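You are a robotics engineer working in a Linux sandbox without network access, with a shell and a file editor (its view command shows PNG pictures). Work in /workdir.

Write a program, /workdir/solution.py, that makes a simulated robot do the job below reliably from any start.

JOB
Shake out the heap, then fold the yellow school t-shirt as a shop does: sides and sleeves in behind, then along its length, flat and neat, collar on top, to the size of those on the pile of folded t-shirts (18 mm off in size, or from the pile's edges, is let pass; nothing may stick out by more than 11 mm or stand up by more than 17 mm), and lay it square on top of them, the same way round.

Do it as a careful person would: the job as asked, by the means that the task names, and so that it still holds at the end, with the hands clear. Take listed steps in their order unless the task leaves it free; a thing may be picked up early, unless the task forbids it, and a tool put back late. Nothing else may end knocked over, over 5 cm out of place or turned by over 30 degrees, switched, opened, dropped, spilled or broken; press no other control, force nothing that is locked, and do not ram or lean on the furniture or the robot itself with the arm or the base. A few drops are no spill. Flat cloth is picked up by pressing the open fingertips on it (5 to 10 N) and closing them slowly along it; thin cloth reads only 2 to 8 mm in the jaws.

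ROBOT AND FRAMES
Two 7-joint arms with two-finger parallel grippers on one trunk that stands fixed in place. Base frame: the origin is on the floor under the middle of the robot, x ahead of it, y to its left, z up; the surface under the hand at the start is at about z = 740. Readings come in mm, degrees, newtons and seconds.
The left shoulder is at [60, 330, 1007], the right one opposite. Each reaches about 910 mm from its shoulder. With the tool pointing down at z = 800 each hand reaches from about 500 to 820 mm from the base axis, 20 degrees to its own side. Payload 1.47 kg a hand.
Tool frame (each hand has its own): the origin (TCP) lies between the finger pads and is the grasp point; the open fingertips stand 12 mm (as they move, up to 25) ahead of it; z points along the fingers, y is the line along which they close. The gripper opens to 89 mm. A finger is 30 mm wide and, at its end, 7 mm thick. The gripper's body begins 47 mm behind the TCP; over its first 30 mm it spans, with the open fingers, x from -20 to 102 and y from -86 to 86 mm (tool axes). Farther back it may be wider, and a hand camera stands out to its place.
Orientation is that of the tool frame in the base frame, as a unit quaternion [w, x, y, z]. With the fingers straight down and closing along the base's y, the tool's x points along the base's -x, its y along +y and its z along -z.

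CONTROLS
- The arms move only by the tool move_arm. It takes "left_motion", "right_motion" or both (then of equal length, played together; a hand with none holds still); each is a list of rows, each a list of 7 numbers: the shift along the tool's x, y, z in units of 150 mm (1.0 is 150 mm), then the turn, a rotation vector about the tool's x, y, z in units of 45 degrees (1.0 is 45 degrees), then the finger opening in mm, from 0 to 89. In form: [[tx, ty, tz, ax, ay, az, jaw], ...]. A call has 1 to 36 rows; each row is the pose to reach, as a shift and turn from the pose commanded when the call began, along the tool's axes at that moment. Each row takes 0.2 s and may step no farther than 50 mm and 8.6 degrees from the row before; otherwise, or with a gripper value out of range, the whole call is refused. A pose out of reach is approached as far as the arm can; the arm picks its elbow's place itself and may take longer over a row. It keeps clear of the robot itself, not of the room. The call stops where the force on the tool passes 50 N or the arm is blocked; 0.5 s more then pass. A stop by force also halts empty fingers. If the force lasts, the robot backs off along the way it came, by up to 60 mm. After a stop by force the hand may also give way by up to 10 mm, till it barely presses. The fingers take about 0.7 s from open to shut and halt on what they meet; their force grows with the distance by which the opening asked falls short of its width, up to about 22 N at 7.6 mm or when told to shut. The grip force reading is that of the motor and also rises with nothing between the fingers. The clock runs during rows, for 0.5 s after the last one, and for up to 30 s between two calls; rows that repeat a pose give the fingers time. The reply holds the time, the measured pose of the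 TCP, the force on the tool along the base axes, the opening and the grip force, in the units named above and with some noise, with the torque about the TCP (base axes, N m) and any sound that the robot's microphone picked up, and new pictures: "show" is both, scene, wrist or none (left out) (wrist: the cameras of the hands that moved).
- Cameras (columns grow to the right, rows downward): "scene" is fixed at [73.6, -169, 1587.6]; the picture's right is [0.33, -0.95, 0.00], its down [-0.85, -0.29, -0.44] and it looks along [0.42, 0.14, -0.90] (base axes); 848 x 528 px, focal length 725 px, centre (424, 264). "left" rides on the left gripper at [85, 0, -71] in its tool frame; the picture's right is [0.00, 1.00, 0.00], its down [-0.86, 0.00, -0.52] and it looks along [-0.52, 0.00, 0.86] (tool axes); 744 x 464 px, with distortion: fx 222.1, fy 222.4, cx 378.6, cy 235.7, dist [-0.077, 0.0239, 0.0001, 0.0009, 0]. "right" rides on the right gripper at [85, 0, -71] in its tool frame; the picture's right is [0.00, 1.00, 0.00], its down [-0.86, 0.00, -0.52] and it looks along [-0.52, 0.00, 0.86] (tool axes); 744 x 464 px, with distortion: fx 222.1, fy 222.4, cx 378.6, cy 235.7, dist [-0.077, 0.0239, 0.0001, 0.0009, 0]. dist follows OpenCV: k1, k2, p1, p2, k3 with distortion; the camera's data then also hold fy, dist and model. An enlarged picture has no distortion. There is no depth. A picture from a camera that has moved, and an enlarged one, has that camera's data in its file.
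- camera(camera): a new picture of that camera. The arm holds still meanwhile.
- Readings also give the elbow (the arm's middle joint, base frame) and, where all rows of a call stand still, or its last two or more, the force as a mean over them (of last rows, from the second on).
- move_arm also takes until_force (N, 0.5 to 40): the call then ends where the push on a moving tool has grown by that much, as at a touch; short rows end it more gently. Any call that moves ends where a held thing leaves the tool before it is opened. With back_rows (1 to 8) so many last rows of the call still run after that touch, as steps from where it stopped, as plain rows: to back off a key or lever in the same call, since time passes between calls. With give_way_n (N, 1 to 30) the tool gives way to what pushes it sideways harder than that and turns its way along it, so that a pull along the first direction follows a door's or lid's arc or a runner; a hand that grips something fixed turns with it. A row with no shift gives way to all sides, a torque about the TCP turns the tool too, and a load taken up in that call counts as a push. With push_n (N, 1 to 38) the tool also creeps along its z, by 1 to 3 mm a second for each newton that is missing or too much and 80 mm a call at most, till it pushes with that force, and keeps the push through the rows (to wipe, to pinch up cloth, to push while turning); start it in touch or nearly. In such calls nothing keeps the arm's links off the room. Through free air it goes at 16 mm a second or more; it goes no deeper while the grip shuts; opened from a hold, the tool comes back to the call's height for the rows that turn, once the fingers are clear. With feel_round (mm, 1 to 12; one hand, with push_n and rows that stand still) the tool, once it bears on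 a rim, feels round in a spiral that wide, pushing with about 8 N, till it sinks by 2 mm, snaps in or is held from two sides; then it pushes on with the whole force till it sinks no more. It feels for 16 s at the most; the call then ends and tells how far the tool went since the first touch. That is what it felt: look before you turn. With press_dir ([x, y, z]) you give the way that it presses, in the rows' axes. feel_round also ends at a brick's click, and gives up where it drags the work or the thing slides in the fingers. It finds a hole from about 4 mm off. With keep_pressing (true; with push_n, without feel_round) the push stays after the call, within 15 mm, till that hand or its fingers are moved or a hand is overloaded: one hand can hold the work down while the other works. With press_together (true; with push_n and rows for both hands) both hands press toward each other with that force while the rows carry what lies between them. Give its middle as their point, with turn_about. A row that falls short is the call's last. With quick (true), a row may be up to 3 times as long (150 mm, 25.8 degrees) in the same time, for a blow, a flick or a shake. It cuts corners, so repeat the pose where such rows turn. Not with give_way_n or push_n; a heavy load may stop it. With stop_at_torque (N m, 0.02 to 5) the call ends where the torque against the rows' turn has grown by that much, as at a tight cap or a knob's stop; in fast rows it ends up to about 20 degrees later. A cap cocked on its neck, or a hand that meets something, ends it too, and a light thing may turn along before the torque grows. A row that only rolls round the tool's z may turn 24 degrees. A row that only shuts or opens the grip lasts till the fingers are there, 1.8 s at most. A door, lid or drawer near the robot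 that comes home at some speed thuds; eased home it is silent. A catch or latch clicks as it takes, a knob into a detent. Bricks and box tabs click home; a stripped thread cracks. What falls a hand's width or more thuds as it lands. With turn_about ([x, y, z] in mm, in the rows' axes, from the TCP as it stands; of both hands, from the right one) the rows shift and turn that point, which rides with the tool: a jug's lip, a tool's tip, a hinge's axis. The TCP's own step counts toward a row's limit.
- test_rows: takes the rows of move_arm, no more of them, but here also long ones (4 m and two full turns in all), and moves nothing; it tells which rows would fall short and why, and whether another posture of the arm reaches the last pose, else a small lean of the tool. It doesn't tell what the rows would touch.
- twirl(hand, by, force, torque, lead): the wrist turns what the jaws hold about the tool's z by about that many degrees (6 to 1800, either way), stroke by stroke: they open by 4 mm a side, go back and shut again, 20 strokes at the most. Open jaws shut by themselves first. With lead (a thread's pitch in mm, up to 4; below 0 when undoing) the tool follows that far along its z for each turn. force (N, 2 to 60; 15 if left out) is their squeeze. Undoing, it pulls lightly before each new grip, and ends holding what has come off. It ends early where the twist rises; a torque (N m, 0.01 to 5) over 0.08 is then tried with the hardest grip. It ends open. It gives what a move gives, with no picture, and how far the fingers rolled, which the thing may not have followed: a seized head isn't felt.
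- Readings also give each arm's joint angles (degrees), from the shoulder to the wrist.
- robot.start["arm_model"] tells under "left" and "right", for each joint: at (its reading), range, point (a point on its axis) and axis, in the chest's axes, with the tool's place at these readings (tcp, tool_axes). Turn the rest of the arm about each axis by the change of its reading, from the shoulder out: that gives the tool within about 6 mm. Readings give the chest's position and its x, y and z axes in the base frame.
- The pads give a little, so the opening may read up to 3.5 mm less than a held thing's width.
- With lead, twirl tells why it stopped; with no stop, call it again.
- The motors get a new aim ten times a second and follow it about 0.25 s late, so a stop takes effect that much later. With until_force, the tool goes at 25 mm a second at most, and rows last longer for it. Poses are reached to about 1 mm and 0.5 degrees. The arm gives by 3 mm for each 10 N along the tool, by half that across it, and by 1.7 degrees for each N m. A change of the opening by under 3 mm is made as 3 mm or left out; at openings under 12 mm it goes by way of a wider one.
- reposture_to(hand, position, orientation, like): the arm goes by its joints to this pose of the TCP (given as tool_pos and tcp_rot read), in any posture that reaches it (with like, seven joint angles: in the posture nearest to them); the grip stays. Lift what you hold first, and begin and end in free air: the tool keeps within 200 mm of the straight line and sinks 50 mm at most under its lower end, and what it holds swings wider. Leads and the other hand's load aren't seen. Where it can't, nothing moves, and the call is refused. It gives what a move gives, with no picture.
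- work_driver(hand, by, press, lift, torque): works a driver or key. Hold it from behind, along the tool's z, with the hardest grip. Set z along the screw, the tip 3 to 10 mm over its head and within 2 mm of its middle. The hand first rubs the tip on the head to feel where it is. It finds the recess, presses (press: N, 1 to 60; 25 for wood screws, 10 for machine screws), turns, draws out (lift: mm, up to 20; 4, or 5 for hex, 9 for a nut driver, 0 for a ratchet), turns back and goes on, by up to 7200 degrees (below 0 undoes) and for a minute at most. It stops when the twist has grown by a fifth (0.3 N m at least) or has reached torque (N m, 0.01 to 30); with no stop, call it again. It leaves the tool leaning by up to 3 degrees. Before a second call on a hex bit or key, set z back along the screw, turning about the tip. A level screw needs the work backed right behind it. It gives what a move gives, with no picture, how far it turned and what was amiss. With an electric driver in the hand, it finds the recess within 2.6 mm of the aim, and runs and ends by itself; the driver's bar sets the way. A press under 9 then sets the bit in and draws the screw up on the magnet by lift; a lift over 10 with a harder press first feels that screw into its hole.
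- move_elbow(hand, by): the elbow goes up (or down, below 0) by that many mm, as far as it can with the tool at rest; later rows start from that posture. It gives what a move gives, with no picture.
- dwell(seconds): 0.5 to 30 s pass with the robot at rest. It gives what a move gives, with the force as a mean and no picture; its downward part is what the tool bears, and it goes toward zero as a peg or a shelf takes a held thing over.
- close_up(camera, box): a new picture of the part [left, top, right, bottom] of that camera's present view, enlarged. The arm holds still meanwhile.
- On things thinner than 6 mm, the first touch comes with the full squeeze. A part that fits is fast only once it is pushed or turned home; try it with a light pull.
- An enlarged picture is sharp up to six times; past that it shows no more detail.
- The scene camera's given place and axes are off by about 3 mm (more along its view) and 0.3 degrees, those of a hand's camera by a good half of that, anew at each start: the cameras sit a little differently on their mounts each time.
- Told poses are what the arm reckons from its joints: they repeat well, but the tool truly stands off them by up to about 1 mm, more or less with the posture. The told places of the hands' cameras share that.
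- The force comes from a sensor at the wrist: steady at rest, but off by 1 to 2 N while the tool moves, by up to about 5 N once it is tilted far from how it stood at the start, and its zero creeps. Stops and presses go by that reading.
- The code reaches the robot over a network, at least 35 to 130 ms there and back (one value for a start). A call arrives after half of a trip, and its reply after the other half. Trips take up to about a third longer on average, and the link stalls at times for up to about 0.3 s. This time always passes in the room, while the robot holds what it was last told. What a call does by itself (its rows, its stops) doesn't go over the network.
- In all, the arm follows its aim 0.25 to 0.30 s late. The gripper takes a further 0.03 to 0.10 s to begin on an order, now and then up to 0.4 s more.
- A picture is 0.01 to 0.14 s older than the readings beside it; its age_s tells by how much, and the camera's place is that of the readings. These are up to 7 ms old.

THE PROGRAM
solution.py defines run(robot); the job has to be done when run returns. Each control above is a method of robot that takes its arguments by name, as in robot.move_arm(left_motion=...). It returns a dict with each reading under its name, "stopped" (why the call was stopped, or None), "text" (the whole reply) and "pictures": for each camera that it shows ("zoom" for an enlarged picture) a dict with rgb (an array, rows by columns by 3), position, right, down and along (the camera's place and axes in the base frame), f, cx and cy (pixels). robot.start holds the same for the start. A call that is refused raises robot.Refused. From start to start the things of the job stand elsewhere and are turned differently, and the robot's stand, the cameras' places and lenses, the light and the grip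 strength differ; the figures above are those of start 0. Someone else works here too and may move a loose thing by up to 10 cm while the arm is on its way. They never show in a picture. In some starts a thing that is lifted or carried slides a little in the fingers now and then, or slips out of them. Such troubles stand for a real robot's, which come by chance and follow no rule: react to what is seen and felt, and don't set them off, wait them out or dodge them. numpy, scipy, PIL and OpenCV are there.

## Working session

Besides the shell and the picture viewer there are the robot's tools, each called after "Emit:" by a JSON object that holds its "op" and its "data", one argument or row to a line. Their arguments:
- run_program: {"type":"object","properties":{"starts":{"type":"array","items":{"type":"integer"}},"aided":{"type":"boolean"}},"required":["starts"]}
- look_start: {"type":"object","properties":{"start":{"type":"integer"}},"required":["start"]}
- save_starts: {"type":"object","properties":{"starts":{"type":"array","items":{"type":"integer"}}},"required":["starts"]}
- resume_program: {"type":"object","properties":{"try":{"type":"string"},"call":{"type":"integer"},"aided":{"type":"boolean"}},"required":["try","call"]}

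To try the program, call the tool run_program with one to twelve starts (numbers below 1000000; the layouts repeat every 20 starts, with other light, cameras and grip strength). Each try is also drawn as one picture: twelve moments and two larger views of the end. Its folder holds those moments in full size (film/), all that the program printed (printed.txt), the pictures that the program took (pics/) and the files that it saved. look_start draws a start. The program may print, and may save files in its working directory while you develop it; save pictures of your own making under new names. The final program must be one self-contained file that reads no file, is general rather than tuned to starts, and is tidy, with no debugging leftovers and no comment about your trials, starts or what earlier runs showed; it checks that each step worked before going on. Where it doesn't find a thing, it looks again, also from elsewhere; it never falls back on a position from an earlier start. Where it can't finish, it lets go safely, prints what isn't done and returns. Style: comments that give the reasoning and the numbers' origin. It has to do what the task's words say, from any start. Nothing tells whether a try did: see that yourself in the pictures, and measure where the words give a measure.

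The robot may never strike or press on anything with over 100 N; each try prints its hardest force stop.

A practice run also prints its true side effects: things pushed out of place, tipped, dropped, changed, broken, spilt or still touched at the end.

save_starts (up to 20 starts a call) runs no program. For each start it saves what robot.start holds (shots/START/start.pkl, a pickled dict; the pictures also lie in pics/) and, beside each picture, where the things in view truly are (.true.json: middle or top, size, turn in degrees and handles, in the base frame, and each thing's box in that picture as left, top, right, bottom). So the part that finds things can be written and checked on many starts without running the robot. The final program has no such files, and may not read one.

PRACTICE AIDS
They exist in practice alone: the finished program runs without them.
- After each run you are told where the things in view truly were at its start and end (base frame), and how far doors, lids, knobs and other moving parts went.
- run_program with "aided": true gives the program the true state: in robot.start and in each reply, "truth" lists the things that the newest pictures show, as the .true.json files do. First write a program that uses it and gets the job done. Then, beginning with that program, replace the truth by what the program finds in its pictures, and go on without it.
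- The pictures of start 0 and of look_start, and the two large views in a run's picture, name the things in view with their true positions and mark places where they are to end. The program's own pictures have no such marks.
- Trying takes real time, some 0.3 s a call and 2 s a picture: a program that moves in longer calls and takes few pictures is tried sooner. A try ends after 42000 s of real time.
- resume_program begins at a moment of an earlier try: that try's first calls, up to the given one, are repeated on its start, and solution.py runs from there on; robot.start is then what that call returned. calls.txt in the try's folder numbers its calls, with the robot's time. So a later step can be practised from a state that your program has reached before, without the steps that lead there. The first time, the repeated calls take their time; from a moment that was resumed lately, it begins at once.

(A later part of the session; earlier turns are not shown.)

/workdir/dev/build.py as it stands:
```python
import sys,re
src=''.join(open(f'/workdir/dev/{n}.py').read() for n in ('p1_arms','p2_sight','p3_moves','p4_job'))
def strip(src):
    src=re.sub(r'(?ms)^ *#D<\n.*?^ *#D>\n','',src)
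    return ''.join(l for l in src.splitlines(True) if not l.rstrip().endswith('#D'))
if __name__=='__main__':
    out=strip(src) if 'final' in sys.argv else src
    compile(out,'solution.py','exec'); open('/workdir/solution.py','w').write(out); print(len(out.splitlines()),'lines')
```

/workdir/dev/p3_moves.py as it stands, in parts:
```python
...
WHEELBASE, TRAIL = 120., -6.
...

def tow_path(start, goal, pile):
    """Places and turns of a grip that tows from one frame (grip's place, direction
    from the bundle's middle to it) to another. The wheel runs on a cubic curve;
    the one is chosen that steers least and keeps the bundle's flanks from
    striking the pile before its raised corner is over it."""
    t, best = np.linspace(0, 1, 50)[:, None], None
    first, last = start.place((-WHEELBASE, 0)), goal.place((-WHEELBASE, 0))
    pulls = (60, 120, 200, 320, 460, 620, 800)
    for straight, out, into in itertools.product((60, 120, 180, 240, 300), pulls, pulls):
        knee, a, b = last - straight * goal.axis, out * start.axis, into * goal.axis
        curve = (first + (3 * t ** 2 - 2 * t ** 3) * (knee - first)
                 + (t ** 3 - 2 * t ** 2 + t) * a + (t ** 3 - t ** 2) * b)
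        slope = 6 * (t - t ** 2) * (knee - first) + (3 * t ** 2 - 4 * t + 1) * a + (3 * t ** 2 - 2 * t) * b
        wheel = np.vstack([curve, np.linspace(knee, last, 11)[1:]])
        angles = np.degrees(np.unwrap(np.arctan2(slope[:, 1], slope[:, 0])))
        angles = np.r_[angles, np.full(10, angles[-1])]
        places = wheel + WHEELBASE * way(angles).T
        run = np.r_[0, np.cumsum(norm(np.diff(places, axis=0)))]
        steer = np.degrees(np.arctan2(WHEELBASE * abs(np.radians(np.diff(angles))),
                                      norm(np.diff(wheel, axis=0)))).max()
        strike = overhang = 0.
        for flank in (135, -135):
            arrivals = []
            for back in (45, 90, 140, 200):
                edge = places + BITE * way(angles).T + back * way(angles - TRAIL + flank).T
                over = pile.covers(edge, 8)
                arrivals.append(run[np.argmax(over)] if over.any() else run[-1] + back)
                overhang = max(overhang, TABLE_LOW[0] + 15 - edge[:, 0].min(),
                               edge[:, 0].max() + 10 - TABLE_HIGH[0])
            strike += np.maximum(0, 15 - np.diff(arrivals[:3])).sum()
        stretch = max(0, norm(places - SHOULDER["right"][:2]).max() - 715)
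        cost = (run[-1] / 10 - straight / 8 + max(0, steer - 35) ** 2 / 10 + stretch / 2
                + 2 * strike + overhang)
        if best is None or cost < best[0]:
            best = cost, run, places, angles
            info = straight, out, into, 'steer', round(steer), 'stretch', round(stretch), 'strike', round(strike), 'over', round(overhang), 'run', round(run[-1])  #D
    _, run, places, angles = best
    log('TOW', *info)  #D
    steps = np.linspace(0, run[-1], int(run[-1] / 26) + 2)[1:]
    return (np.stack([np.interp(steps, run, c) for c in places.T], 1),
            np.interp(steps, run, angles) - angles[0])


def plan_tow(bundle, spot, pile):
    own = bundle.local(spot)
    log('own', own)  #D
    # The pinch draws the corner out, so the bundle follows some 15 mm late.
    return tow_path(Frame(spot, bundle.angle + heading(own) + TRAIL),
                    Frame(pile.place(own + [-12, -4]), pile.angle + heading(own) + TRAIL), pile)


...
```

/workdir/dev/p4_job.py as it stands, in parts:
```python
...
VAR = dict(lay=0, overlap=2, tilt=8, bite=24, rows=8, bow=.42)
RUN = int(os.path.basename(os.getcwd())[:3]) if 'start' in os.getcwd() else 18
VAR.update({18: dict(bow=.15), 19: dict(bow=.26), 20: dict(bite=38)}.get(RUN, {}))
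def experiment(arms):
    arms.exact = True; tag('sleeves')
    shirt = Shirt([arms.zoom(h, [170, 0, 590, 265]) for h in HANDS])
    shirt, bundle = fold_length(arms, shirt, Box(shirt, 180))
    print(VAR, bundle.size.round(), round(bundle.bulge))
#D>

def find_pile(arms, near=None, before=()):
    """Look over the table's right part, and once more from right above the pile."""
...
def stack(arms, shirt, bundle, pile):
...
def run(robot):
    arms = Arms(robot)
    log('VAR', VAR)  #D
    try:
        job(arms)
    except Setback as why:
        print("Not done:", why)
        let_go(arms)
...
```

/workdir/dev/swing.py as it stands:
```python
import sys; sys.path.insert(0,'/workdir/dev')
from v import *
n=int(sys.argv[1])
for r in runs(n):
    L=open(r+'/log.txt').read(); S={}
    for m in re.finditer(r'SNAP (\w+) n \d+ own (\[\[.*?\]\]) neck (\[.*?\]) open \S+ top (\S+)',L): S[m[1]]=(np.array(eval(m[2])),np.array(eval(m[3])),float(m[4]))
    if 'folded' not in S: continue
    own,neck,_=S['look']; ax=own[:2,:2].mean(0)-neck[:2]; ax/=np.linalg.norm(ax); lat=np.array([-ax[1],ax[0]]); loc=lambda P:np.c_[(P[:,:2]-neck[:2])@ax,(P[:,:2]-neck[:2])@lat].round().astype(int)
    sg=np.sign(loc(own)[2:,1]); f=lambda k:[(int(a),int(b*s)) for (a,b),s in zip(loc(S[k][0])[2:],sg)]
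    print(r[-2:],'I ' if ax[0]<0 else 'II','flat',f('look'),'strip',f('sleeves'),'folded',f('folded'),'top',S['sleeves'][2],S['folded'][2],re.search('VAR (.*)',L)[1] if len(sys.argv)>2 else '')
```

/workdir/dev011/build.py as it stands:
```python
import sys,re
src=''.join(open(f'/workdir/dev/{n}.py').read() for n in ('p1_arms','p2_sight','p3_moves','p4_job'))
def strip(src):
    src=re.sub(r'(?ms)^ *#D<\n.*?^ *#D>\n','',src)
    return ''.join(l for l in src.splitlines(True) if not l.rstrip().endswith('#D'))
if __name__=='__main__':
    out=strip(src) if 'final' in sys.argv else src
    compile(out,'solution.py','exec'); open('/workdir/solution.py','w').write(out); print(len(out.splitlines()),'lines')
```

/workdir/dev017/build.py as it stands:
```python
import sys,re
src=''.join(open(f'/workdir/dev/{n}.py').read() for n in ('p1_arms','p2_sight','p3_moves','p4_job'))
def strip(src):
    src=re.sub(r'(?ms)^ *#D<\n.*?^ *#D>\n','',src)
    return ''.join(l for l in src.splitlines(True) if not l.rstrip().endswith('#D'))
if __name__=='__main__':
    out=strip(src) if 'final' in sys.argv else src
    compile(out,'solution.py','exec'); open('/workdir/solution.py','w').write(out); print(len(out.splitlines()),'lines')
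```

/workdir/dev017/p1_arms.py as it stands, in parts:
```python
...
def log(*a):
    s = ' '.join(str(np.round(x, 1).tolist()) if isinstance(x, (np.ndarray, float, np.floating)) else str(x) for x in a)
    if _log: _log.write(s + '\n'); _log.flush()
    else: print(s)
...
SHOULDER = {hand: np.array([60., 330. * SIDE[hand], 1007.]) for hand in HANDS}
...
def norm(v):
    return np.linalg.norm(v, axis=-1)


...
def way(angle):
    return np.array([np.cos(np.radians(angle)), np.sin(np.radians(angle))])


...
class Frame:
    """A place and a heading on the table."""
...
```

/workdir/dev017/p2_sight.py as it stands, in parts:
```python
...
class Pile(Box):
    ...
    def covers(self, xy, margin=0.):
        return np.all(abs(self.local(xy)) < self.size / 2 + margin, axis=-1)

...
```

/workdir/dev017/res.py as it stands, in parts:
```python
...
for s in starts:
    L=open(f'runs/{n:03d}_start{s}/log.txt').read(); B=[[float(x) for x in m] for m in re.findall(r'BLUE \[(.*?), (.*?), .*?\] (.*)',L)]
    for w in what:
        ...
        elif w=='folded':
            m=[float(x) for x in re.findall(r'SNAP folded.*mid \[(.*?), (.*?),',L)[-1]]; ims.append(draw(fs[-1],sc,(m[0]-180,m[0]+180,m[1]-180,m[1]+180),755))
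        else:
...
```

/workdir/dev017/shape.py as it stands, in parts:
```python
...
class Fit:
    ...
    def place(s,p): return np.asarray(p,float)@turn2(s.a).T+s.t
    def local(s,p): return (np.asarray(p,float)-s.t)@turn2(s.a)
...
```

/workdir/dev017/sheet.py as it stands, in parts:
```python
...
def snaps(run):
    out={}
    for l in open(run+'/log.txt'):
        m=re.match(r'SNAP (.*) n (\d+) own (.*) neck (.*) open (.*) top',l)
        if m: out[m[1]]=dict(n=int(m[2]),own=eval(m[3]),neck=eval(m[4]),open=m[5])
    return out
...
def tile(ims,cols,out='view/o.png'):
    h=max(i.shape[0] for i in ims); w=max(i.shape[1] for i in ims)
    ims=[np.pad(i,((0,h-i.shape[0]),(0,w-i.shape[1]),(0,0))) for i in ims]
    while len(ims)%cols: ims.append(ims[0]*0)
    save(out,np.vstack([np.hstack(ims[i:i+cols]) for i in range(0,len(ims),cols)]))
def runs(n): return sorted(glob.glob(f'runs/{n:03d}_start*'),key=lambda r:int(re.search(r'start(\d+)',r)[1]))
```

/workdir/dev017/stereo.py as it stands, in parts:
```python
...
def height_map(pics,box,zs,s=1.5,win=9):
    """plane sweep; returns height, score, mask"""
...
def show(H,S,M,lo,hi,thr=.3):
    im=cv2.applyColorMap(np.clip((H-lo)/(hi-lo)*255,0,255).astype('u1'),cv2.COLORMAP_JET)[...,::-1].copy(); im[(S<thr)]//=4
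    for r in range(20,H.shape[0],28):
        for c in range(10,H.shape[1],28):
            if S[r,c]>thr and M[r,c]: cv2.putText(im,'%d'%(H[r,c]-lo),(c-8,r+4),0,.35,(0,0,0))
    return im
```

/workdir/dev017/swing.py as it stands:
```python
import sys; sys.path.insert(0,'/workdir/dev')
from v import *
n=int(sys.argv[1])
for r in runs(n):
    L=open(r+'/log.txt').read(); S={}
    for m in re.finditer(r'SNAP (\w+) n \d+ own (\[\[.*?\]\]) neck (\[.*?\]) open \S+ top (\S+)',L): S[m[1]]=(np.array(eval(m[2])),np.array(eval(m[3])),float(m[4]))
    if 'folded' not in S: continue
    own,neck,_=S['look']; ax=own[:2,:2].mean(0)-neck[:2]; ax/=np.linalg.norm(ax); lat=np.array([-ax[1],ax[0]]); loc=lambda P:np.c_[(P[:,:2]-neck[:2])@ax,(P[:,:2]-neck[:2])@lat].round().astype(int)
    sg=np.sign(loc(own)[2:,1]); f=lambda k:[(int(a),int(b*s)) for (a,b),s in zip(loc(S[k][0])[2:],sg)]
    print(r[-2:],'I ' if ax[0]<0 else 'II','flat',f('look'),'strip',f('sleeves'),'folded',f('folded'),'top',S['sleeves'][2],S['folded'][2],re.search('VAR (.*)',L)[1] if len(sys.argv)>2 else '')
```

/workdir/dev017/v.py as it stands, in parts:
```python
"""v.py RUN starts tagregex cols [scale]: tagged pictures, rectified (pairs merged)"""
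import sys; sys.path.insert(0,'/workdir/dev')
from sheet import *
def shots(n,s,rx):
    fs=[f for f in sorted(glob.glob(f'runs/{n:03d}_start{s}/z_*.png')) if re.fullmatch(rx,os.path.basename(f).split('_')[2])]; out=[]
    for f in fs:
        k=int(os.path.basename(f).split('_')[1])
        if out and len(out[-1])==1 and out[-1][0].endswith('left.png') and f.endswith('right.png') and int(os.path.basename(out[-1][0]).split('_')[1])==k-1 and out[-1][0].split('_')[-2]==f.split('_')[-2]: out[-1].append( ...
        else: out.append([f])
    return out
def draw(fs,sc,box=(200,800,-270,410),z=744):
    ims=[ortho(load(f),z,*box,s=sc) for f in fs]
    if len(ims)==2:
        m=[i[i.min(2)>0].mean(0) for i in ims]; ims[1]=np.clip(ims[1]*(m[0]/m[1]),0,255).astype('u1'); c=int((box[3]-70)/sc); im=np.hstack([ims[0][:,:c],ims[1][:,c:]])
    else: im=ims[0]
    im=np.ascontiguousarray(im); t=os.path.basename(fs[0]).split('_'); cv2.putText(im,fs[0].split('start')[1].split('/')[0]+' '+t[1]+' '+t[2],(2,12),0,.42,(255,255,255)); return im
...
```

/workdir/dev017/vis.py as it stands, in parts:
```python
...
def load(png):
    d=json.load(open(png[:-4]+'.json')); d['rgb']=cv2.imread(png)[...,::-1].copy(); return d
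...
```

```bash
cd /workdir; python dev/swing.py 18 2>&1 | tail -1; grep -h "^SNAP\|^BOX\|^HELD" runs/018_start72/log.txt | cut -c1-220; cat > dev/cmp.py <<'E'
"""cmp.py run:start ...: folded bundle and in-hand pictures"""
import sys; sys.path.insert(0,'/workdir/dev')
from v import *
top=[];bot=[]
for a in sys.argv[1:]:
    n,s=map(int,a.split(':')); L=open(f'runs/{n:03d}_start{s}/log.txt').read()
    m=[float(x) for x in re.findall(r'SNAP folded.*mid \[(.*?), (.*?),',L)[-1]]
    im=draw(shots(n,s,'folded')[-1],.9,(m[0]-160,m[0]+160,m[1]-160,m[1]+160),755); cv2.putText(im,a,(2,30),0,.6,(255,255,255)); top.append(im)
    bot.append(np.hstack([cv2.resize(load(g)['rgb'],(177,136)) for g in shots(n,s,'length')[-1]]))
tile([np.vstack([a[:,:354],b]) for a,b in zip(top,bot)],min(5,len(top)))
E
python dev/cmp.py 17:72 18:72
```

```text
KeyError: 'look'
SNAP sleeves n 1 own [[221.0, 8.0, 750.0], [231.0, 74.0, 759.0], [566.0, 9.0, 755.0], [568.0, 74.0, 765.0]] neck [693.0, 31.0, 742.0] open 0.6 top 767.0 mid [468.0, 37.0, 747.0] corners [[674.0, 132.0, 750.0], [213.0, 13
BOX [452.5, 36.9] 178.7 size [477.9, 214.1] out lo [10.6, 8.4] out hi [6.6, 5.0]
HELD length [2.0, 2.0]
SNAP length n 6 own [[215.0, 5.0, 753.0], [227.0, 82.0, 760.0], [347.0, 4.0, 753.0], [363.0, 62.0, 745.0]] neck [257.0, 41.0, 769.0] open 0.3 top 782.0 mid [342.0, 36.0, 752.0] corners [[209.0, 143.0, 746.0], [204.0, -65
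SNAP folded n 9 own [[213.0, 4.0, 746.0], [226.0, 80.0, 755.0], [349.0, 4.0, 752.0], [363.0, 62.0, 745.0]] neck [224.0, 41.0, 763.0] open 0.3 top 780.0 mid [344.0, 36.0, 752.0] corners [[445.0, 151.0, 753.0], [209.0, 142
BOX [331.3, 37.9] 178.9 size [239.6, 229.8] out lo [1.7, 4.2] out hi [2.8, 2.8]
```

View /workdir/view/o.png

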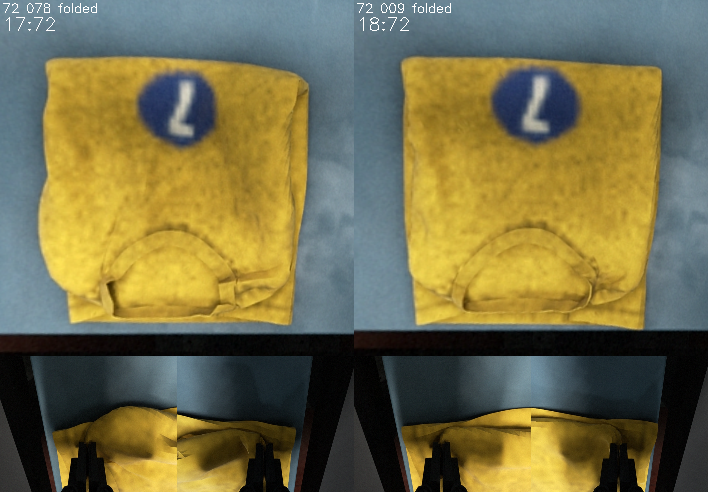

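```bash
cd /workdir; python - <<'E'
p='dev/p4_job.py'; s=open(p).read()
def sub(a,b,cnt=1):
    global s
    assert s.count(a)>=1,a
    s=s.replace(a,b,cnt)
sub("{18: dict(bow=.15), 19: dict(bow=.26), 20: dict(bite=38)}","{18: dict(bow=.15), 19: dict(bow=.19, overlap=12)}")
sub('''    print(VAR, bundle.size.round(), round(bundle.bulge))''','''    print(VAR, bundle.size.round(), round(bundle.bulge))
    stack(arms, shirt, bundle, find_pile(arms))''')
open(p,'w').write(s)
E
python dev/build.py
```

```text
1286 lines
```

Emit:
{"op": "resume_program", "data": {
  "try": "017_start72",
  "call": 69,
  "aided": true
}}

```text
start 72: the program ran to its end; ended at 188 s after 23 calls; force stops 0; side effects: none; picture: runs/019_start72/film.png
truly, at the start (base frame, mm): yellow school t-shirt middle [420.0, -82.0, 777.0], its own corners (two of the hem, then the upper outer ends) [[432.0, -150.0, 742.0], [402.0, -105.0, 742.0], [410.0, 28.0, 741.0], [483.0, -96.0, 745.0]], the middle of its top edge [427.0, -48.0, 798.0], 16% lying open; folded blue t-shirt middle [412.0, -448.0, 771.0], turned -77.0 degrees; folded green t-shirt middle [419.0, -452.0, 750.0], turned -79.0 degrees
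truly, at the end (base frame, mm): yellow school t-shirt middle [382.0, -441.0, 791.0], its own corners (two of the hem, then the upper outer ends) [[495.0, -367.0, 788.0], [506.0, -442.0, 794.0], [365.0, -415.0, 791.0], [375.0, -472.0, 786.0]], the middle of its top edge [504.0, -410.0, 791.0], 30% lying open; folded blue t-shirt middle [410.0, -451.0, 771.0], turned -76.0 degrees; folded green t-shirt middle [419.0, -452.0, 750.0], turned -79.0 degrees
{'lay': 0, 'overlap': 12, 'tilt': 8, 'bite': 24, 'rows': 8, 'bow': 0.19} [236. 228.] 6
off [-9. 15.] turn 5 size [241. 211.] bulge 11
off [-9. 15.] turn 5 size [241. 212.] bulge 8
```

```bash
cd /workdir; grep -h "^SNAP\|^BOX\|^HELD\|^TOW\|^own\|^RESULT\|^FOLLOW\|^BLUE" runs/019_start72/log.txt | sed 's/own \[\[.*top/top/' | cut -c1-200; python - <<'E'
import sys; sys.path.insert(0,'/workdir/dev')
from v import *
import subprocess
subprocess.run('python dev/res.py 19 72 folded,placed 0.9 2',shell=True); a=cv2.imread('view/o.png')[...,::-1]
b=cv2.resize(load(shots(19,72,'arrived')[-1][0])['rgb'],(541,400))
tile([np.hstack([a,b])],1)
E
```

```text
SNAP sleeves n 1 top 767.0 mid [468.0, 37.0, 747.0] corners [[674.0, 132.0, 750.0], [213.0, 134.0, 752.0], [211.0, -60.0, 752.0], [670.0, -65.0, 754.0]]
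BLUE [412.0, -448.0, 771.0] 13.0
BOX [452.5, 37.3] 178.7 size [477.9, 214.5] out lo [10.5, 7.8] out hi [6.6, 5.4]
HELD length [2.0, 2.0]
SNAP length n 6 top 784.0 mid [342.0, 39.0, 752.0] corners [[441.0, 154.0, 757.0], [211.0, 141.0, 747.0], [209.0, -65.0, 749.0], [440.0, -78.0, 756.0]]
SNAP folded n 9 top 781.0 mid [343.0, 39.0, 752.0] corners [[443.0, 154.0, 754.0], [210.0, 139.0, 749.0], [209.0, -65.0, 750.0], [442.0, -78.0, 754.0]]
BOX [331.1, 38.7] -179.7 size [236.2, 228.3] out lo [2.1, 5.5] out hi [4.5, 2.2]
SNAP pile n 11 top 781.0 mid [343.0, 39.0, 752.0] corners [[443.0, 154.0, 754.0], [210.0, 139.0, 749.0], [209.0, -65.0, 750.0], [442.0, -78.0, 754.0]]
BOX [410.4, -450.2] 12.4 size [226.2, 203.3] out lo [3.3, 3.1] out hi [5.2, 3.9]
BOX [410.4, -450.2] 12.4 size [226.2, 203.3] out lo [3.3, 3.1] out hi [5.2, 3.9]
own [-92.2, -89.0]
TOW 300 620 620 steer 39 stretch 0 strike 0 over 0 run 958
HELD tow [4.5]
SNAP arrived n 17 top 814.0 mid [383.0, -442.0, 791.0] corners [[485.0, -302.0, 773.0], [255.0, -365.0, 776.0], [323.0, -565.0, 782.0], [541.0, -494.0, 784.0]]
BLUE [410.0, -451.0, 771.0] 14.0
SNAP placed n 19 top 814.0 mid [383.0, -441.0, 791.0] corners [[485.0, -302.0, 773.0], [255.0, -365.0, 776.0], [313.0, -571.0, 794.0], [541.0, -494.0, 784.0]]
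BOX [399.7, -437.6] 17.0 size [240.6, 211.0] out lo [2.8, 8.8] out hi [1.9, 11.4]
FOLLOW [-2.0, -2.0] 0.0 showing 3692.0
RESULT off [-8.7, 14.6] turn 4.6 size [240.6, 211.0] bulge 11.4 extent [-136.0, -106.2] [115.5, 122.6]
SNAP stereo n 21 top 814.0 mid [383.0, -441.0, 791.0] corners [[485.0, -302.0, 773.0], [255.0, -365.0, 776.0], [313.0, -571.0, 794.0], [541.0, -494.0, 784.0]]
SNAP placed n 23 top 812.0 mid [382.0, -441.0, 791.0] corners [[485.0, -301.0, 772.0], [254.0, -366.0, 769.0], [313.0, -570.0, 796.0], [540.0, -494.0, 783.0]]
BOX [399.1, -436.9] 17.3 size [240.5, 212.0] out lo [4.1, 7.2] out hi [2.0, 7.9]
FOLLOW [0.0, 0.0] 0.0 showing 3736.0
RESULT off [-9.1, 15.4] turn 4.9 size [240.5, 212.0] bulge 7.9 extent [-136.4, -104.8] [115.1, 124.3]
```

View /workdir/view/o.png

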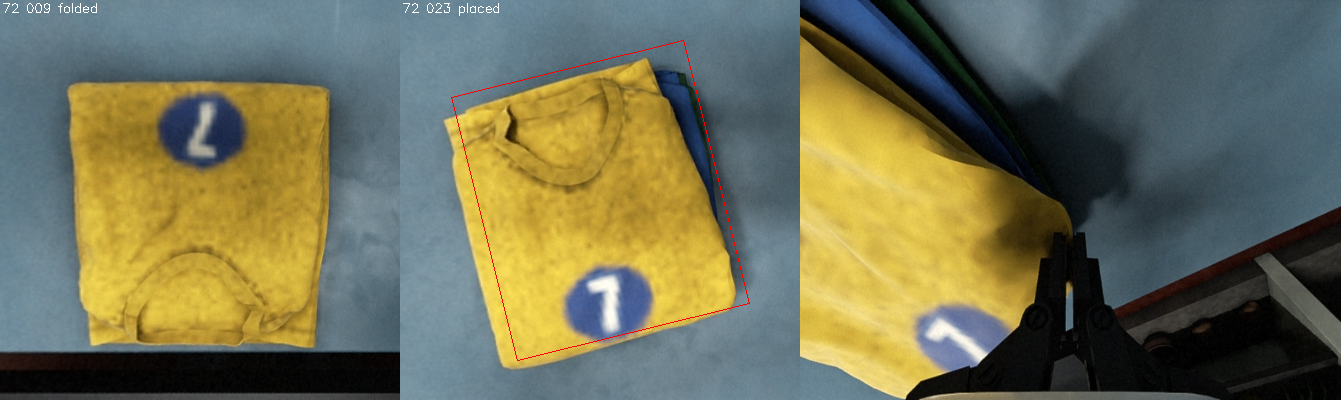

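```bash
cd /workdir; cat > dev/t_tow.py <<'E'
import sys; sys.path.insert(0,'/workdir/dev')
from v import *
import build
g={}; exec(build.src,g); g['log']=lambda *a:INFO.append(a); Frame=g['Frame']; INFO=[]
class P(Frame):
    size=np.array([226.,202.]); covers=g['Pile'].covers
def cases(ns):
    for n in ns:
        for r in runs(n):
            L=open(r+'/log.txt').read()
            if 'RESULT' not in L: continue
            pre=L[:L.index('\nown ')]; f=lambda m:Frame([float(m[0]),float(m[1])],float(m[2]))
            rx=r'BOX \[(.*?), (.*?)\] (\S+)'; b=f(re.findall(rx,pre[pre.rindex('SNAP folded'):])[0]); m=re.findall(rx,pre)[-1]; p=P([float(m[0]),float(m[1])],float(m[2]))
            own=np.array(eval(re.search(r'\nown (.*)',L)[1])); res=re.findall(r'RESULT off (\[.*?\]) turn (\S+) size (\[.*?\])',L)[-1]
            B=re.findall(r'BLUE (\[.*?\]) (.*)',L); push=p.local(np.array(eval(B[-1][0]))[:2])-p.local(np.array(eval(B[0][0]))[:2])
            yield r[5:],b,p,own,res,push,re.search(r'HELD tow (.*)',L)[1]
if __name__=='__main__':
    ims=[]
    for name,b,p,own,res,push,held in cases([int(a) for a in sys.argv[1:]]):
        pl,tu=g['plan_tow'](b,b.place(own),p); loc=p.local(pl); k=np.argmax(p.covers(pl)); rel=g['wrap'](b.angle+tu-p.angle)
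        print(name,'I ' if abs(b.angle)>90 else 'II',round(p.angle),'enter',loc[k].round(),'rel',rel[[k,min(k+4,len(rel)-1),-4]].round(),'push',push.round(),'res',*res,held,*INFO[-1][1:])
        im=np.full((300,330,3),255,'u1'); px=lambda q:np.c_[(300-q[:,1])/3,(950-q[:,0])/3].round().astype('i4'); sq=np.array([[1,1],[1,-1],[-1,-1],[-1,1]])
        cv2.polylines(im,[px(p.place(sq*[122,107]))],True,(0,0,255),2); cv2.polylines(im,[px(pl)],False,(255,0,0)); cv2.line(im,(0,250),(330,250),(0,0,0))
        for i in range(len(pl)-1,-1,-5): fr=Frame(pl[i],b.angle+tu[i]); cv2.polylines(im,[px(fr.place(sq*[118,110]-own))],True,(200,160,0))
        cv2.putText(im,name,(2,280),0,.5,(0,0,0)); ims.append(im)
    tile(ims,5)
E
python dev/t_tow.py 16 17 19
```

```text
016_start62 II -6 enter [110.  47.] rel [48. 24.  4.] push [0. 0.] res [1.9, -0.6] -2.1 [239.6, 221.2] [6.4] 60 620 620 steer 36 stretch 0 strike 0 over 0 run 631
017_start72 I  12 enter [99. 70.] rel [0. 0. 0.] push [-10. -11.] res [-4.9, 20.4] 0.2 [231.7, 228.8] [5.2] 300 620 620 steer 38 stretch 0 strike 0 over 0 run 946
017_start73 I  31 enter [95. 70.] rel [0. 0. 0.] push [-38. -35.] res [19.0, 33.4] 1.8 [228.6, 220.5] [6.7] 300 320 800 steer 49 stretch 0 strike 0 over 0 run 837
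017_start74 II 21 enter [105.  46.] rel [29.  8.  0.] push [-6. -6.] res [-5.7, 5.3] 4.1 [236.4, 230.6] [6.1] 120 460 460 steer 42 stretch 0 strike 0 over 0 run 557
017_start75 I  -5 enter [104.  60.] rel [4. 0. 0.] push [-8. -9.] res [-3.1, 26.8] 5.7 [238.4, 216.0] [4.3] 240 800 800 steer 41 stretch 0 strike 0 over 0 run 1047
017_start76 I  -26 enter [106.  69.] rel [6. 0. 0.] push [-3. -3.] res [-1.3, 7.2] 2.5 [234.4, 238.1] [6.4] 240 800 800 steer 50 stretch 7 strike 0 over 0 run 1170
017_start77 II 6 enter [107.  50.] rel [48. 23.  4.] push [-0. -1.] res [-6.6, -1.2] -1.1 [232.5, 221.3] [5.3] 60 620 620 steer 39 stretch 0 strike 0 over 0 run 594
017_start78 II -1 enter [94. 17.] rel [28.  2.  0.] push [-1. -1.] res [-10.3, 2.7] 2.2 [230.0, 233.6] [6.4] 120 620 620 steer 33 stretch 0 strike 0 over 0 run 728
017_start79 I  -18 enter [108.  59.] rel [5. 0. 0.] push [-3. -3.] res [-7.7, 10.3] 2.2 [239.3, 214.8] [7.1] 240 800 800 steer 45 stretch 0 strike 0 over 0 run 1108
017_start80 I  32 enter [102.  73.] rel [0. 0. 0.] push [-2. -1.] res [0.1, -0.3] -1.5 [232.3, 229.2] [6.5] 300 460 800 steer 39 stretch 0 strike 0 over 0 run 901
017_start81 I  18 enter [102.  69.] rel [0. 0. 0.] push [-8. -7.] res [14.6, 18.5] -1.5 [230.9, 231.5] [1.9] 300 620 800 steer 41 stretch 0 strike 0 over 0 run 956
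017_start82 I  -6 enter [105.  62.] rel [ 4. -0. -0.] push [-20. -18.] res [-7.7, 24.8] 3.1 [231.6, 203.1] [6.1] 240 800 800 steer 39 stretch 0 strike 0 over 0 run 1046
017_start83 II 3 enter [110.  39.] rel [52. 25.  4.] push [-1. -1.] res [0.6, -0.7] 0.5 [238.8, 221.1] [6.8] 60 620 620 steer 39 stretch 0 strike 0 over 0 run 614
019_start72 I  12 enter [100.  66.] rel [0. 0. 0.] push [-3. -3.] res [-9.1, 15.4] 4.9 [240.5, 212.0] [4.5] 300 620 620 steer 39 stretch 0 strike 0 over 0 run 958
```

View /workdir/view/o.png

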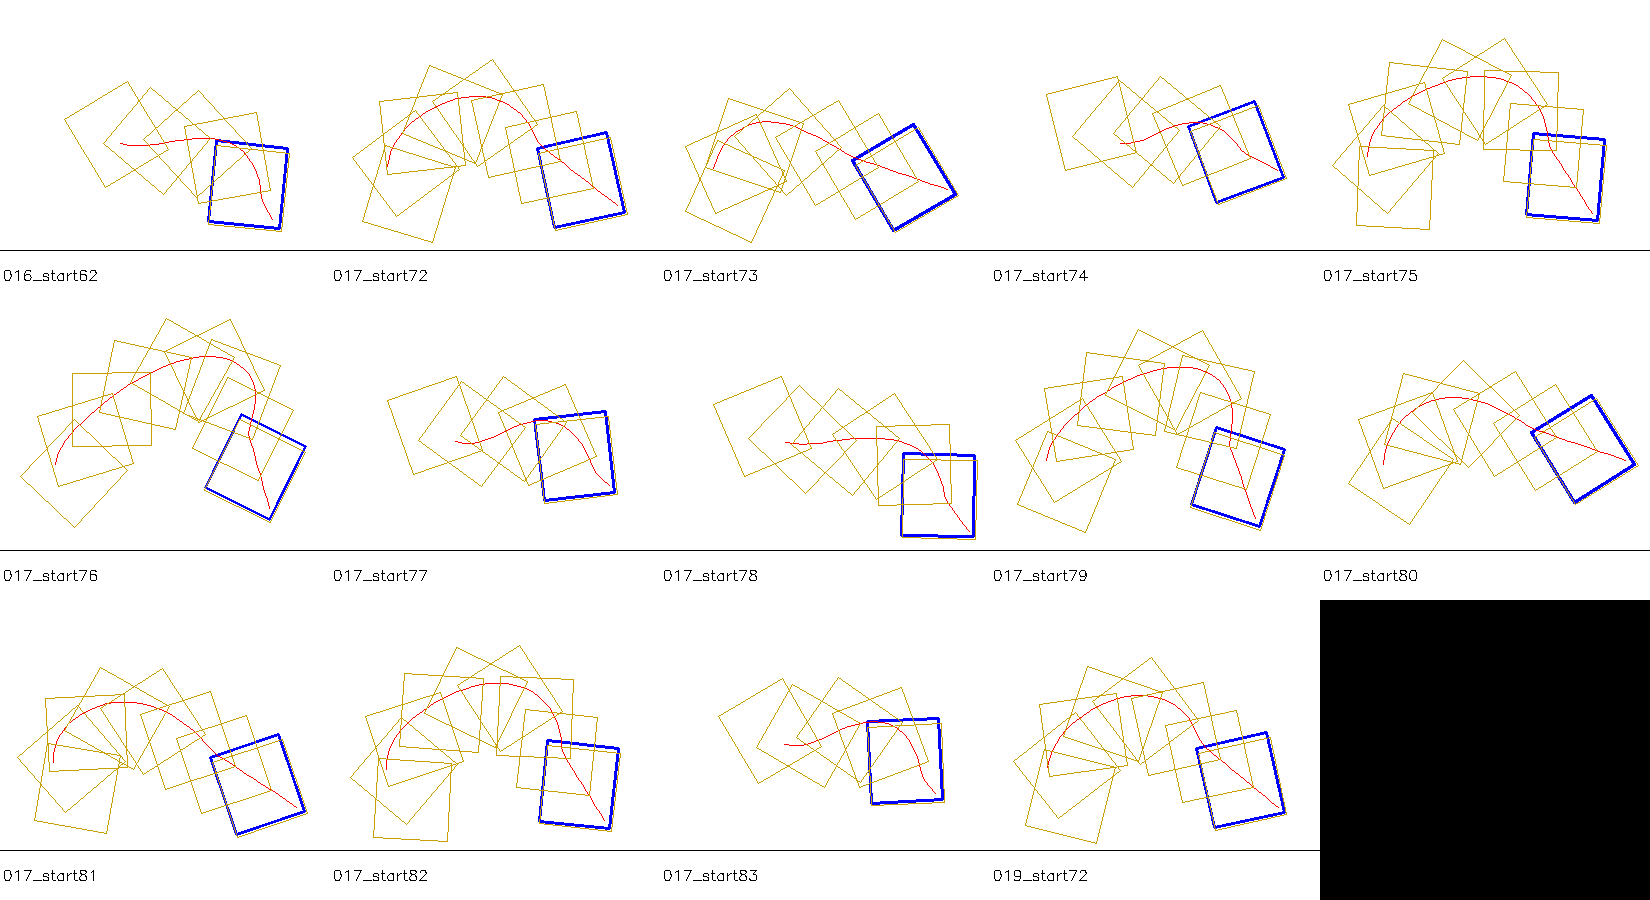

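```bash
cd /workdir; python - <<'E'
p='dev/p3_moves.py'; s=open(p).read()
a=s.index('def tow_path'); b=s.index('def plan_tow')
s=s[:a]+'''def tow_path(start, goal, pile):
    """Places and turns of a grip that tows from one frame (grip's place, direction
    from the bundle's middle to it) to another. Towed head-on over the pile's
    corner, the bundle is squeezed and shoves the pile. So it comes in square to
    the pile's left edge, about 50 degrees off its last heading, and then swings
    round. Up to that bend the wheel runs on the cubic curve that steers least."""
    t, best = np.linspace(0, 1, 50)[:, None], None
    first, last = start.place((-WHEELBASE, 0)), goal.place((-WHEELBASE, 0))
    pulls = (40, 80, 140, 220, 320, 460, 620, 800)
    for swing, out, into in itertools.product((50, 42, 34, 26), pulls, pulls):
        # In steps of 10 mm: a bend of 160 mm radius, and last 50 mm straight.
        bend = goal.angle + np.r_[np.arange(swing - 1.8, 0, -3.6), np.zeros(5)]
        tail = np.cumsum(10 * way(bend).T, axis=0)
        knee, a, b = last - tail[-1], out * start.axis, into * way(goal.angle + swing)
        curve = (first + (3 * t ** 2 - 2 * t ** 3) * (knee - first)
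                 + (t ** 3 - 2 * t ** 2 + t) * a + (t ** 3 - t ** 2) * b)
        slope = 6 * (t - t ** 2) * (knee - first) + (3 * t ** 2 - 4 * t + 1) * a + (3 * t ** 2 - 2 * t) * b
        wheel = np.vstack([curve, knee + tail])
        angles = np.unwrap(np.r_[np.degrees(np.arctan2(slope[:, 1], slope[:, 0])), bend], period=360)
        places = wheel + WHEELBASE * way(angles).T
        run = np.r_[0, np.cumsum(norm(np.diff(places, axis=0)))]
        steer = np.degrees(np.arctan2(WHEELBASE * abs(np.radians(np.diff(angles))),
                                      norm(np.diff(wheel, axis=0)))).max()
        entry = angles[np.argmax(pile.covers(places))] - angles[-1]
        stretch = max(0, norm(places - SHOULDER["right"][:2]).max() - 715)
        cost = run[-1] / 20 + max(0, steer - 38) ** 2 / 25 + abs(entry - 50) + stretch / 2
        if best is None or cost < best[0]:
            best = cost, run, places, angles
            info = swing, out, into, 'steer', round(steer), 'stretch', round(stretch), 'entry', round(entry), 'run', round(run[-1])  #D
    _, run, places, angles = best
    log('TOW', *info)  #D
    steps = np.linspace(0, run[-1], int(run[-1] / 26) + 2)[1:]
    return (np.stack([np.interp(steps, run, c) for c in places.T], 1),
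            np.interp(steps, run, angles) - angles[0])


'''+s[b:]
open(p,'w').write(s)
E
cat >> dev/t_tow.py <<'E'
E
cat > dev/t_tow2.py <<'E'
import sys; sys.path.insert(0,'/workdir/dev')
from t_tow import *
import time
ims=[]; seen=set()
for k in range(20):
    T=sum((json.load(open(x))['things'] for x in glob.glob(f'/workdir/shots/{k}/**/*.true.json',recursive=True)),[]); B=[t for t in T if 'blue' in t['name']][0]; p=P(B['centre'][:2],B['yaw']+90); out=f'{k} {p.origin} {p.angle:.0f}'
    for b in (Frame((345,38),180),Frame((606,42),0)):
        own=np.array([-88,-86.]); t0=time.time(); pl,tu=g['plan_tow'](b,b.place(own),p); i=INFO[-1]; out+=f' | sw {i[1]} steer {i[5]} str {i[7]} entry {i[9]} run {i[11]}'
        if k in (0,2,3,4,13,16,18,9,6,7):
            im=np.full((260,330,3),255,'u1'); px=lambda q:np.c_[(300-q[:,1])/3,(900-q[:,0])/3].round().astype('i4'); sq=np.array([[1,1],[1,-1],[-1,-1],[-1,1]])
            cv2.polylines(im,[px(p.place(sq*[122,107]))],True,(0,0,255),2); cv2.polylines(im,[px(pl)],False,(255,0,0)); cv2.line(im,(0,233),(330,233),(0,0,0))
            for i in range(len(pl)-1,-1,-4): fr=Frame(pl[i],b.angle+tu[i]); cv2.polylines(im,[px(fr.place(sq*[118,110]-own))],True,(200,160,0))
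            cv2.putText(im,str(k),(2,250),0,.5,(0,0,0)); ims.append(im)
    print(out)
print(time.time()-t0); tile(ims,4)
E
python dev/t_tow2.py
```

```text
0 [ 505. -482.] 33 | sw 26 steer 64 str 0 entry 22 run 843 | sw 50 steer 41 str 0 entry 41 run 685
1 [ 400. -466.] 19 | sw 26 steer 72 str 0 entry 30 run 807 | sw 50 steer 39 str 0 entry 42 run 700
2 [ 401. -440.] -5 | sw 26 steer 56 str 0 entry 45 run 854 | sw 26 steer 37 str 0 entry 50 run 609
3 [ 472. -432.] 3 | sw 26 steer 51 str 0 entry 46 run 840 | sw 50 steer 41 str 0 entry 52 run 600
4 [ 375. -449.] 15 | sw 26 steer 72 str 0 entry 31 run 799 | sw 50 steer 40 str 0 entry 42 run 693
5 [ 394. -408.] 12 | sw 26 steer 69 str 0 entry 38 run 742 | sw 50 steer 39 str 0 entry 39 run 622
6 [ 515. -426.] 28 | sw 26 steer 62 str 0 entry 33 run 766 | sw 50 steer 45 str 0 entry 42 run 618
7 [ 515. -463.] 8 | sw 26 steer 54 str 0 entry 48 run 849 | sw 34 steer 43 str 0 entry 54 run 628
8 [ 455. -431.] 21 | sw 26 steer 66 str 0 entry 34 run 774 | sw 42 steer 46 str 0 entry 43 run 625
9 [ 431. -466.] -23 | sw 42 steer 46 str 0 entry 58 run 982 | sw 42 steer 43 str 0 entry 58 run 729
10 [ 409. -531.] -11 | sw 26 steer 54 str 0 entry 49 run 976 | sw 34 steer 45 str 0 entry 50 run 727
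11 [ 419. -447.] 7 | sw 26 steer 62 str 0 entry 42 run 806 | sw 26 steer 37 str 0 entry 51 run 621
12 [ 412. -448.] 13 | sw 26 steer 66 str 0 entry 36 run 797 | sw 50 steer 42 str 0 entry 47 run 651
13 [ 423. -424.] 32 | sw 26 steer 73 str 0 entry 19 run 772 | sw 50 steer 53 str 0 entry 39 run 735
14 [ 501. -429.] 22 | sw 26 steer 60 str 0 entry 36 run 775 | sw 34 steer 44 str 0 entry 48 run 618
15 [ 422. -434.] -4 | sw 26 steer 53 str 0 entry 46 run 850 | sw 34 steer 41 str 0 entry 50 run 609
16 [ 451. -461.] -26 | sw 42 steer 43 str 0 entry 58 run 995 | sw 50 steer 45 str 0 entry 58 run 751
17 [ 485. -431.] 7 | sw 26 steer 54 str 0 entry 47 run 806 | sw 50 steer 40 str 0 entry 50 run 595
18 [ 370. -532.] 0 | sw 26 steer 64 str 0 entry 41 run 916 | sw 26 steer 37 str 0 entry 50 run 705
19 [ 423. -438.] -17 | sw 26 steer 48 str 0 entry 53 run 923 | sw 26 steer 42 str 0 entry 58 run 669
0.046401023864746094
```

View /workdir/view/o.png

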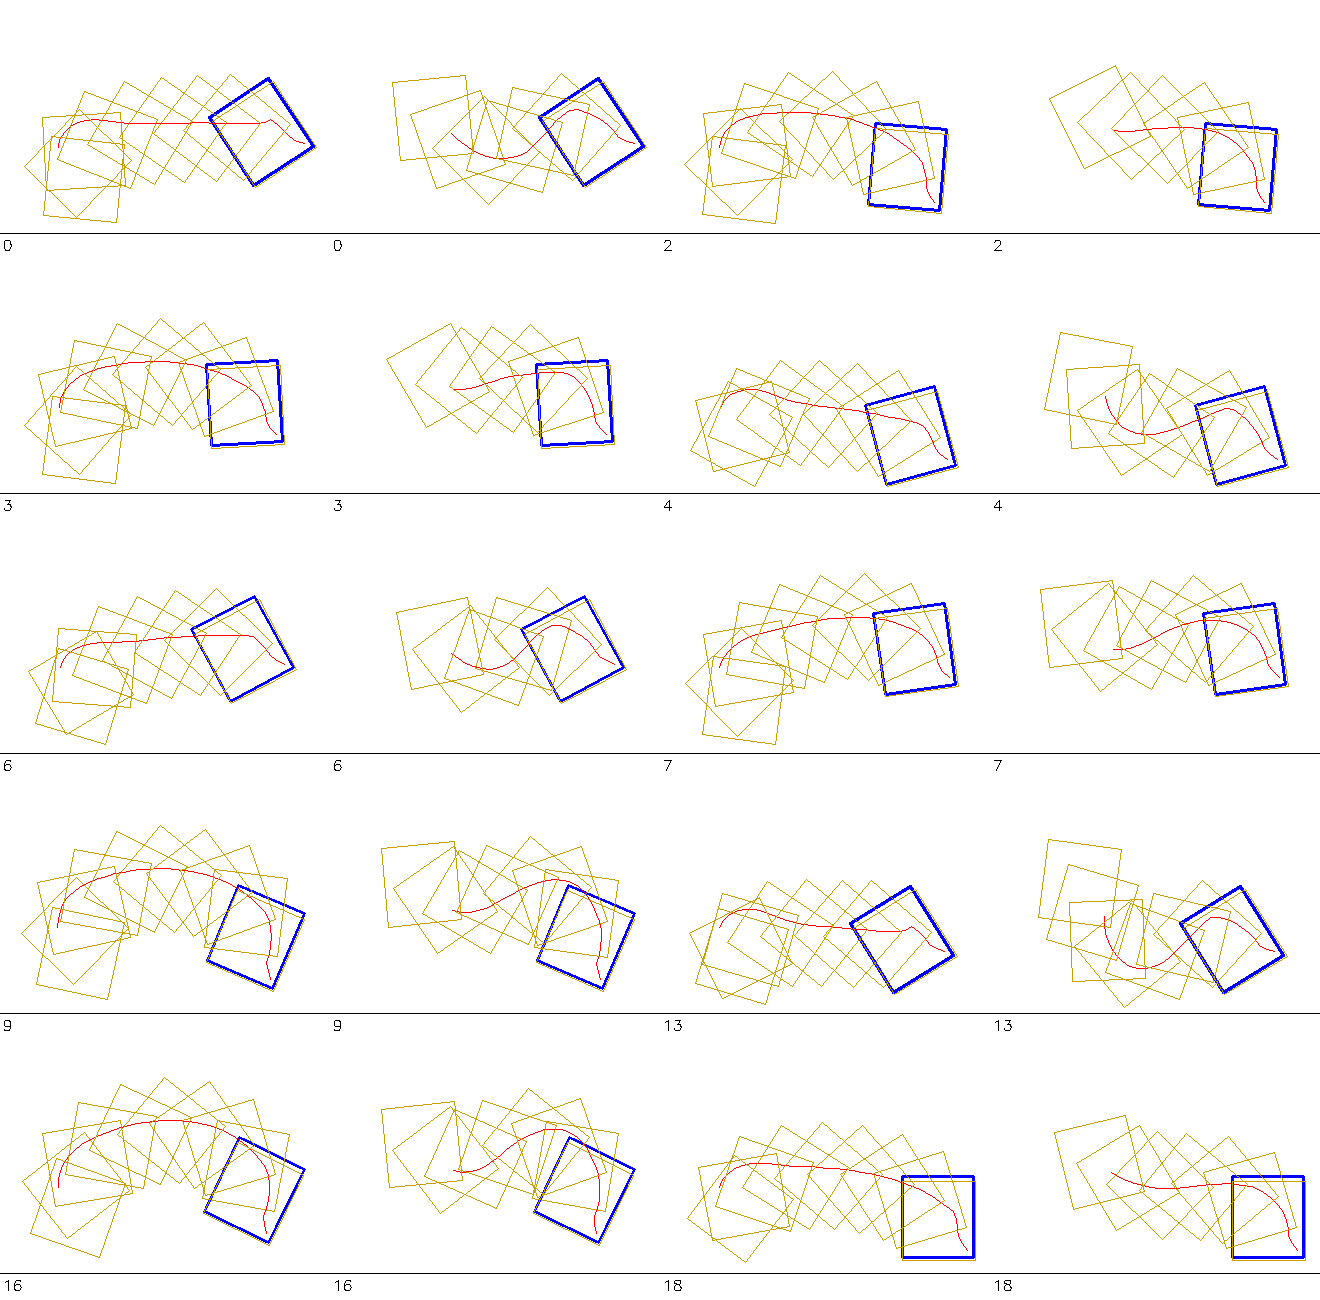

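```bash
cd /workdir; sed -i 's/cost = run\[-1\] \/ 20 + max/cost = run[-1] \/ 12 + max/' dev/p3_moves.py; sed -i 's/19: dict(bow=.19, overlap=12)}/20: dict(bow=.19, overlap=12)}/' dev/p4_job.py; python dev/t_tow2.py | sed -n '1p;5p;13p;14p'; python dev/build.py; K=2 CASE=0 ST=3 Q=SETBACK,TOW python dev/mock3.py | tail -4; K=2 CASE=1 ST=13 Q=SETBACK,TOW python dev/mock3.py | tail -4
```

```text
0 [ 505. -482.] 33 | sw 26 steer 64 str 0 entry 22 run 843 | sw 50 steer 41 str 0 entry 41 run 685
4 [ 375. -449.] 15 | sw 26 steer 72 str 0 entry 31 run 799 | sw 50 steer 40 str 0 entry 42 run 693
12 [ 412. -448.] 13 | sw 26 steer 66 str 0 entry 36 run 797 | sw 50 steer 42 str 0 entry 47 run 651
13 [ 423. -424.] 32 | sw 26 steer 73 str 0 entry 19 run 772 | sw 42 steer 40 str 0 entry 23 run 645
1279 lines
TOW 26 460 620 steer 47 stretch 0 entry 51 run 620
off [15.  7.] turn 3 size [239. 213.] bulge 1
off [15.  7.] turn 3 size [239. 213.] bulge 1
clock 114
TOW 26 620 140 steer 74 stretch 0 entry 21 run 776
off [17. -1.] turn 3 size [238. 213.] bulge 1
off [17. -1.] turn 3 size [238. 213.] bulge 1
clock 114
```

Emit:
{"op": "resume_program", "data": {
  "try": "017_start72",
  "call": 69,
  "aided": true
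}}

```text
start 72: the program ran to its end; ended at 188 s after 22 calls; force stops 0; side effects: none; picture: runs/020_start72/film.png
truly, at the start (base frame, mm): yellow school t-shirt middle [420.0, -82.0, 777.0], its own corners (two of the hem, then the upper outer ends) [[432.0, -150.0, 742.0], [402.0, -105.0, 742.0], [410.0, 28.0, 741.0], [483.0, -96.0, 745.0]], the middle of its top edge [427.0, -48.0, 798.0], 16% lying open; folded blue t-shirt middle [412.0, -448.0, 771.0], turned -77.0 degrees; folded green t-shirt middle [419.0, -452.0, 750.0], turned -79.0 degrees
truly, at the end (base frame, mm): yellow school t-shirt middle [386.0, -445.0, 791.0], its own corners (two of the hem, then the upper outer ends) [[500.0, -370.0, 787.0], [509.0, -446.0, 793.0], [375.0, -418.0, 792.0], [370.0, -466.0, 787.0]], the middle of its top edge [507.0, -416.0, 788.0], 31% lying open; folded blue t-shirt middle [412.0, -448.0, 771.0], turned -77.0 degrees; folded green t-shirt middle [419.0, -452.0, 750.0], turned -79.0 degrees
{'lay': 0, 'overlap': 12, 'tilt': 8, 'bite': 24, 'rows': 8, 'bow': 0.19} [236. 228.] 6
off [-7.  8.] turn 3 size [242. 217.] bulge 8
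off [-7.  8.] turn 4 size [242. 218.] bulge 6
```

```bash
cd /workdir; grep -h "^SNAP placed\|^HELD\|^TOW\|^RESULT" runs/020_start72/log.txt | sed 's/own \[\[.*top/top/' | cut -c1-200; python - <<'E'
import sys; sys.path.insert(0,'/workdir/dev')
from v import *
from stereo import *
import subprocess
subprocess.run('python dev/res.py 20 72 placed 0.9 1',shell=True); a=cv2.imread('view/o.png')[...,::-1]
b=cv2.resize(load(shots(20,72,'arrived')[-1][0])['rgb'],(541,400))
pics=[load(shots(20,72,'placed')[0][0]),load(shots(20,72,'stereo')[0][0])]
H,S,M=height_map(pics,(232,592,-628,-268),np.arange(772,826,1.),s=.9,win=7)
tile([np.hstack([a,b,show(H,S,M,781,821)])],1)
E
```

```text
HELD length [2.0, 2.0]
TOW 26 460 800 steer 65 stretch 0 entry 38 run 805
HELD tow [6.5]
SNAP placed n 18 top 814.0 mid [387.0, -445.0, 792.0] corners [[489.0, -301.0, 782.0], [261.0, -366.0, 778.0], [321.0, -580.0, 788.0], [546.0, -496.0, 786.0]]
RESULT off [-7.3, 8.4] turn 3.2 size [242.3, 217.3] bulge 7.6 extent [-134.8, -112.5] [118.3, 122.6]
SNAP placed n 22 top 813.0 mid [386.0, -445.0, 791.0] corners [[488.0, -301.0, 781.0], [260.0, -367.0, 795.0], [321.0, -581.0, 790.0], [546.0, -496.0, 785.0]]
RESULT off [-7.2, 8.1] turn 4.2 size [242.2, 218.2] bulge 6.1 extent [-135.2, -112.7] [117.9, 121.7]
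```

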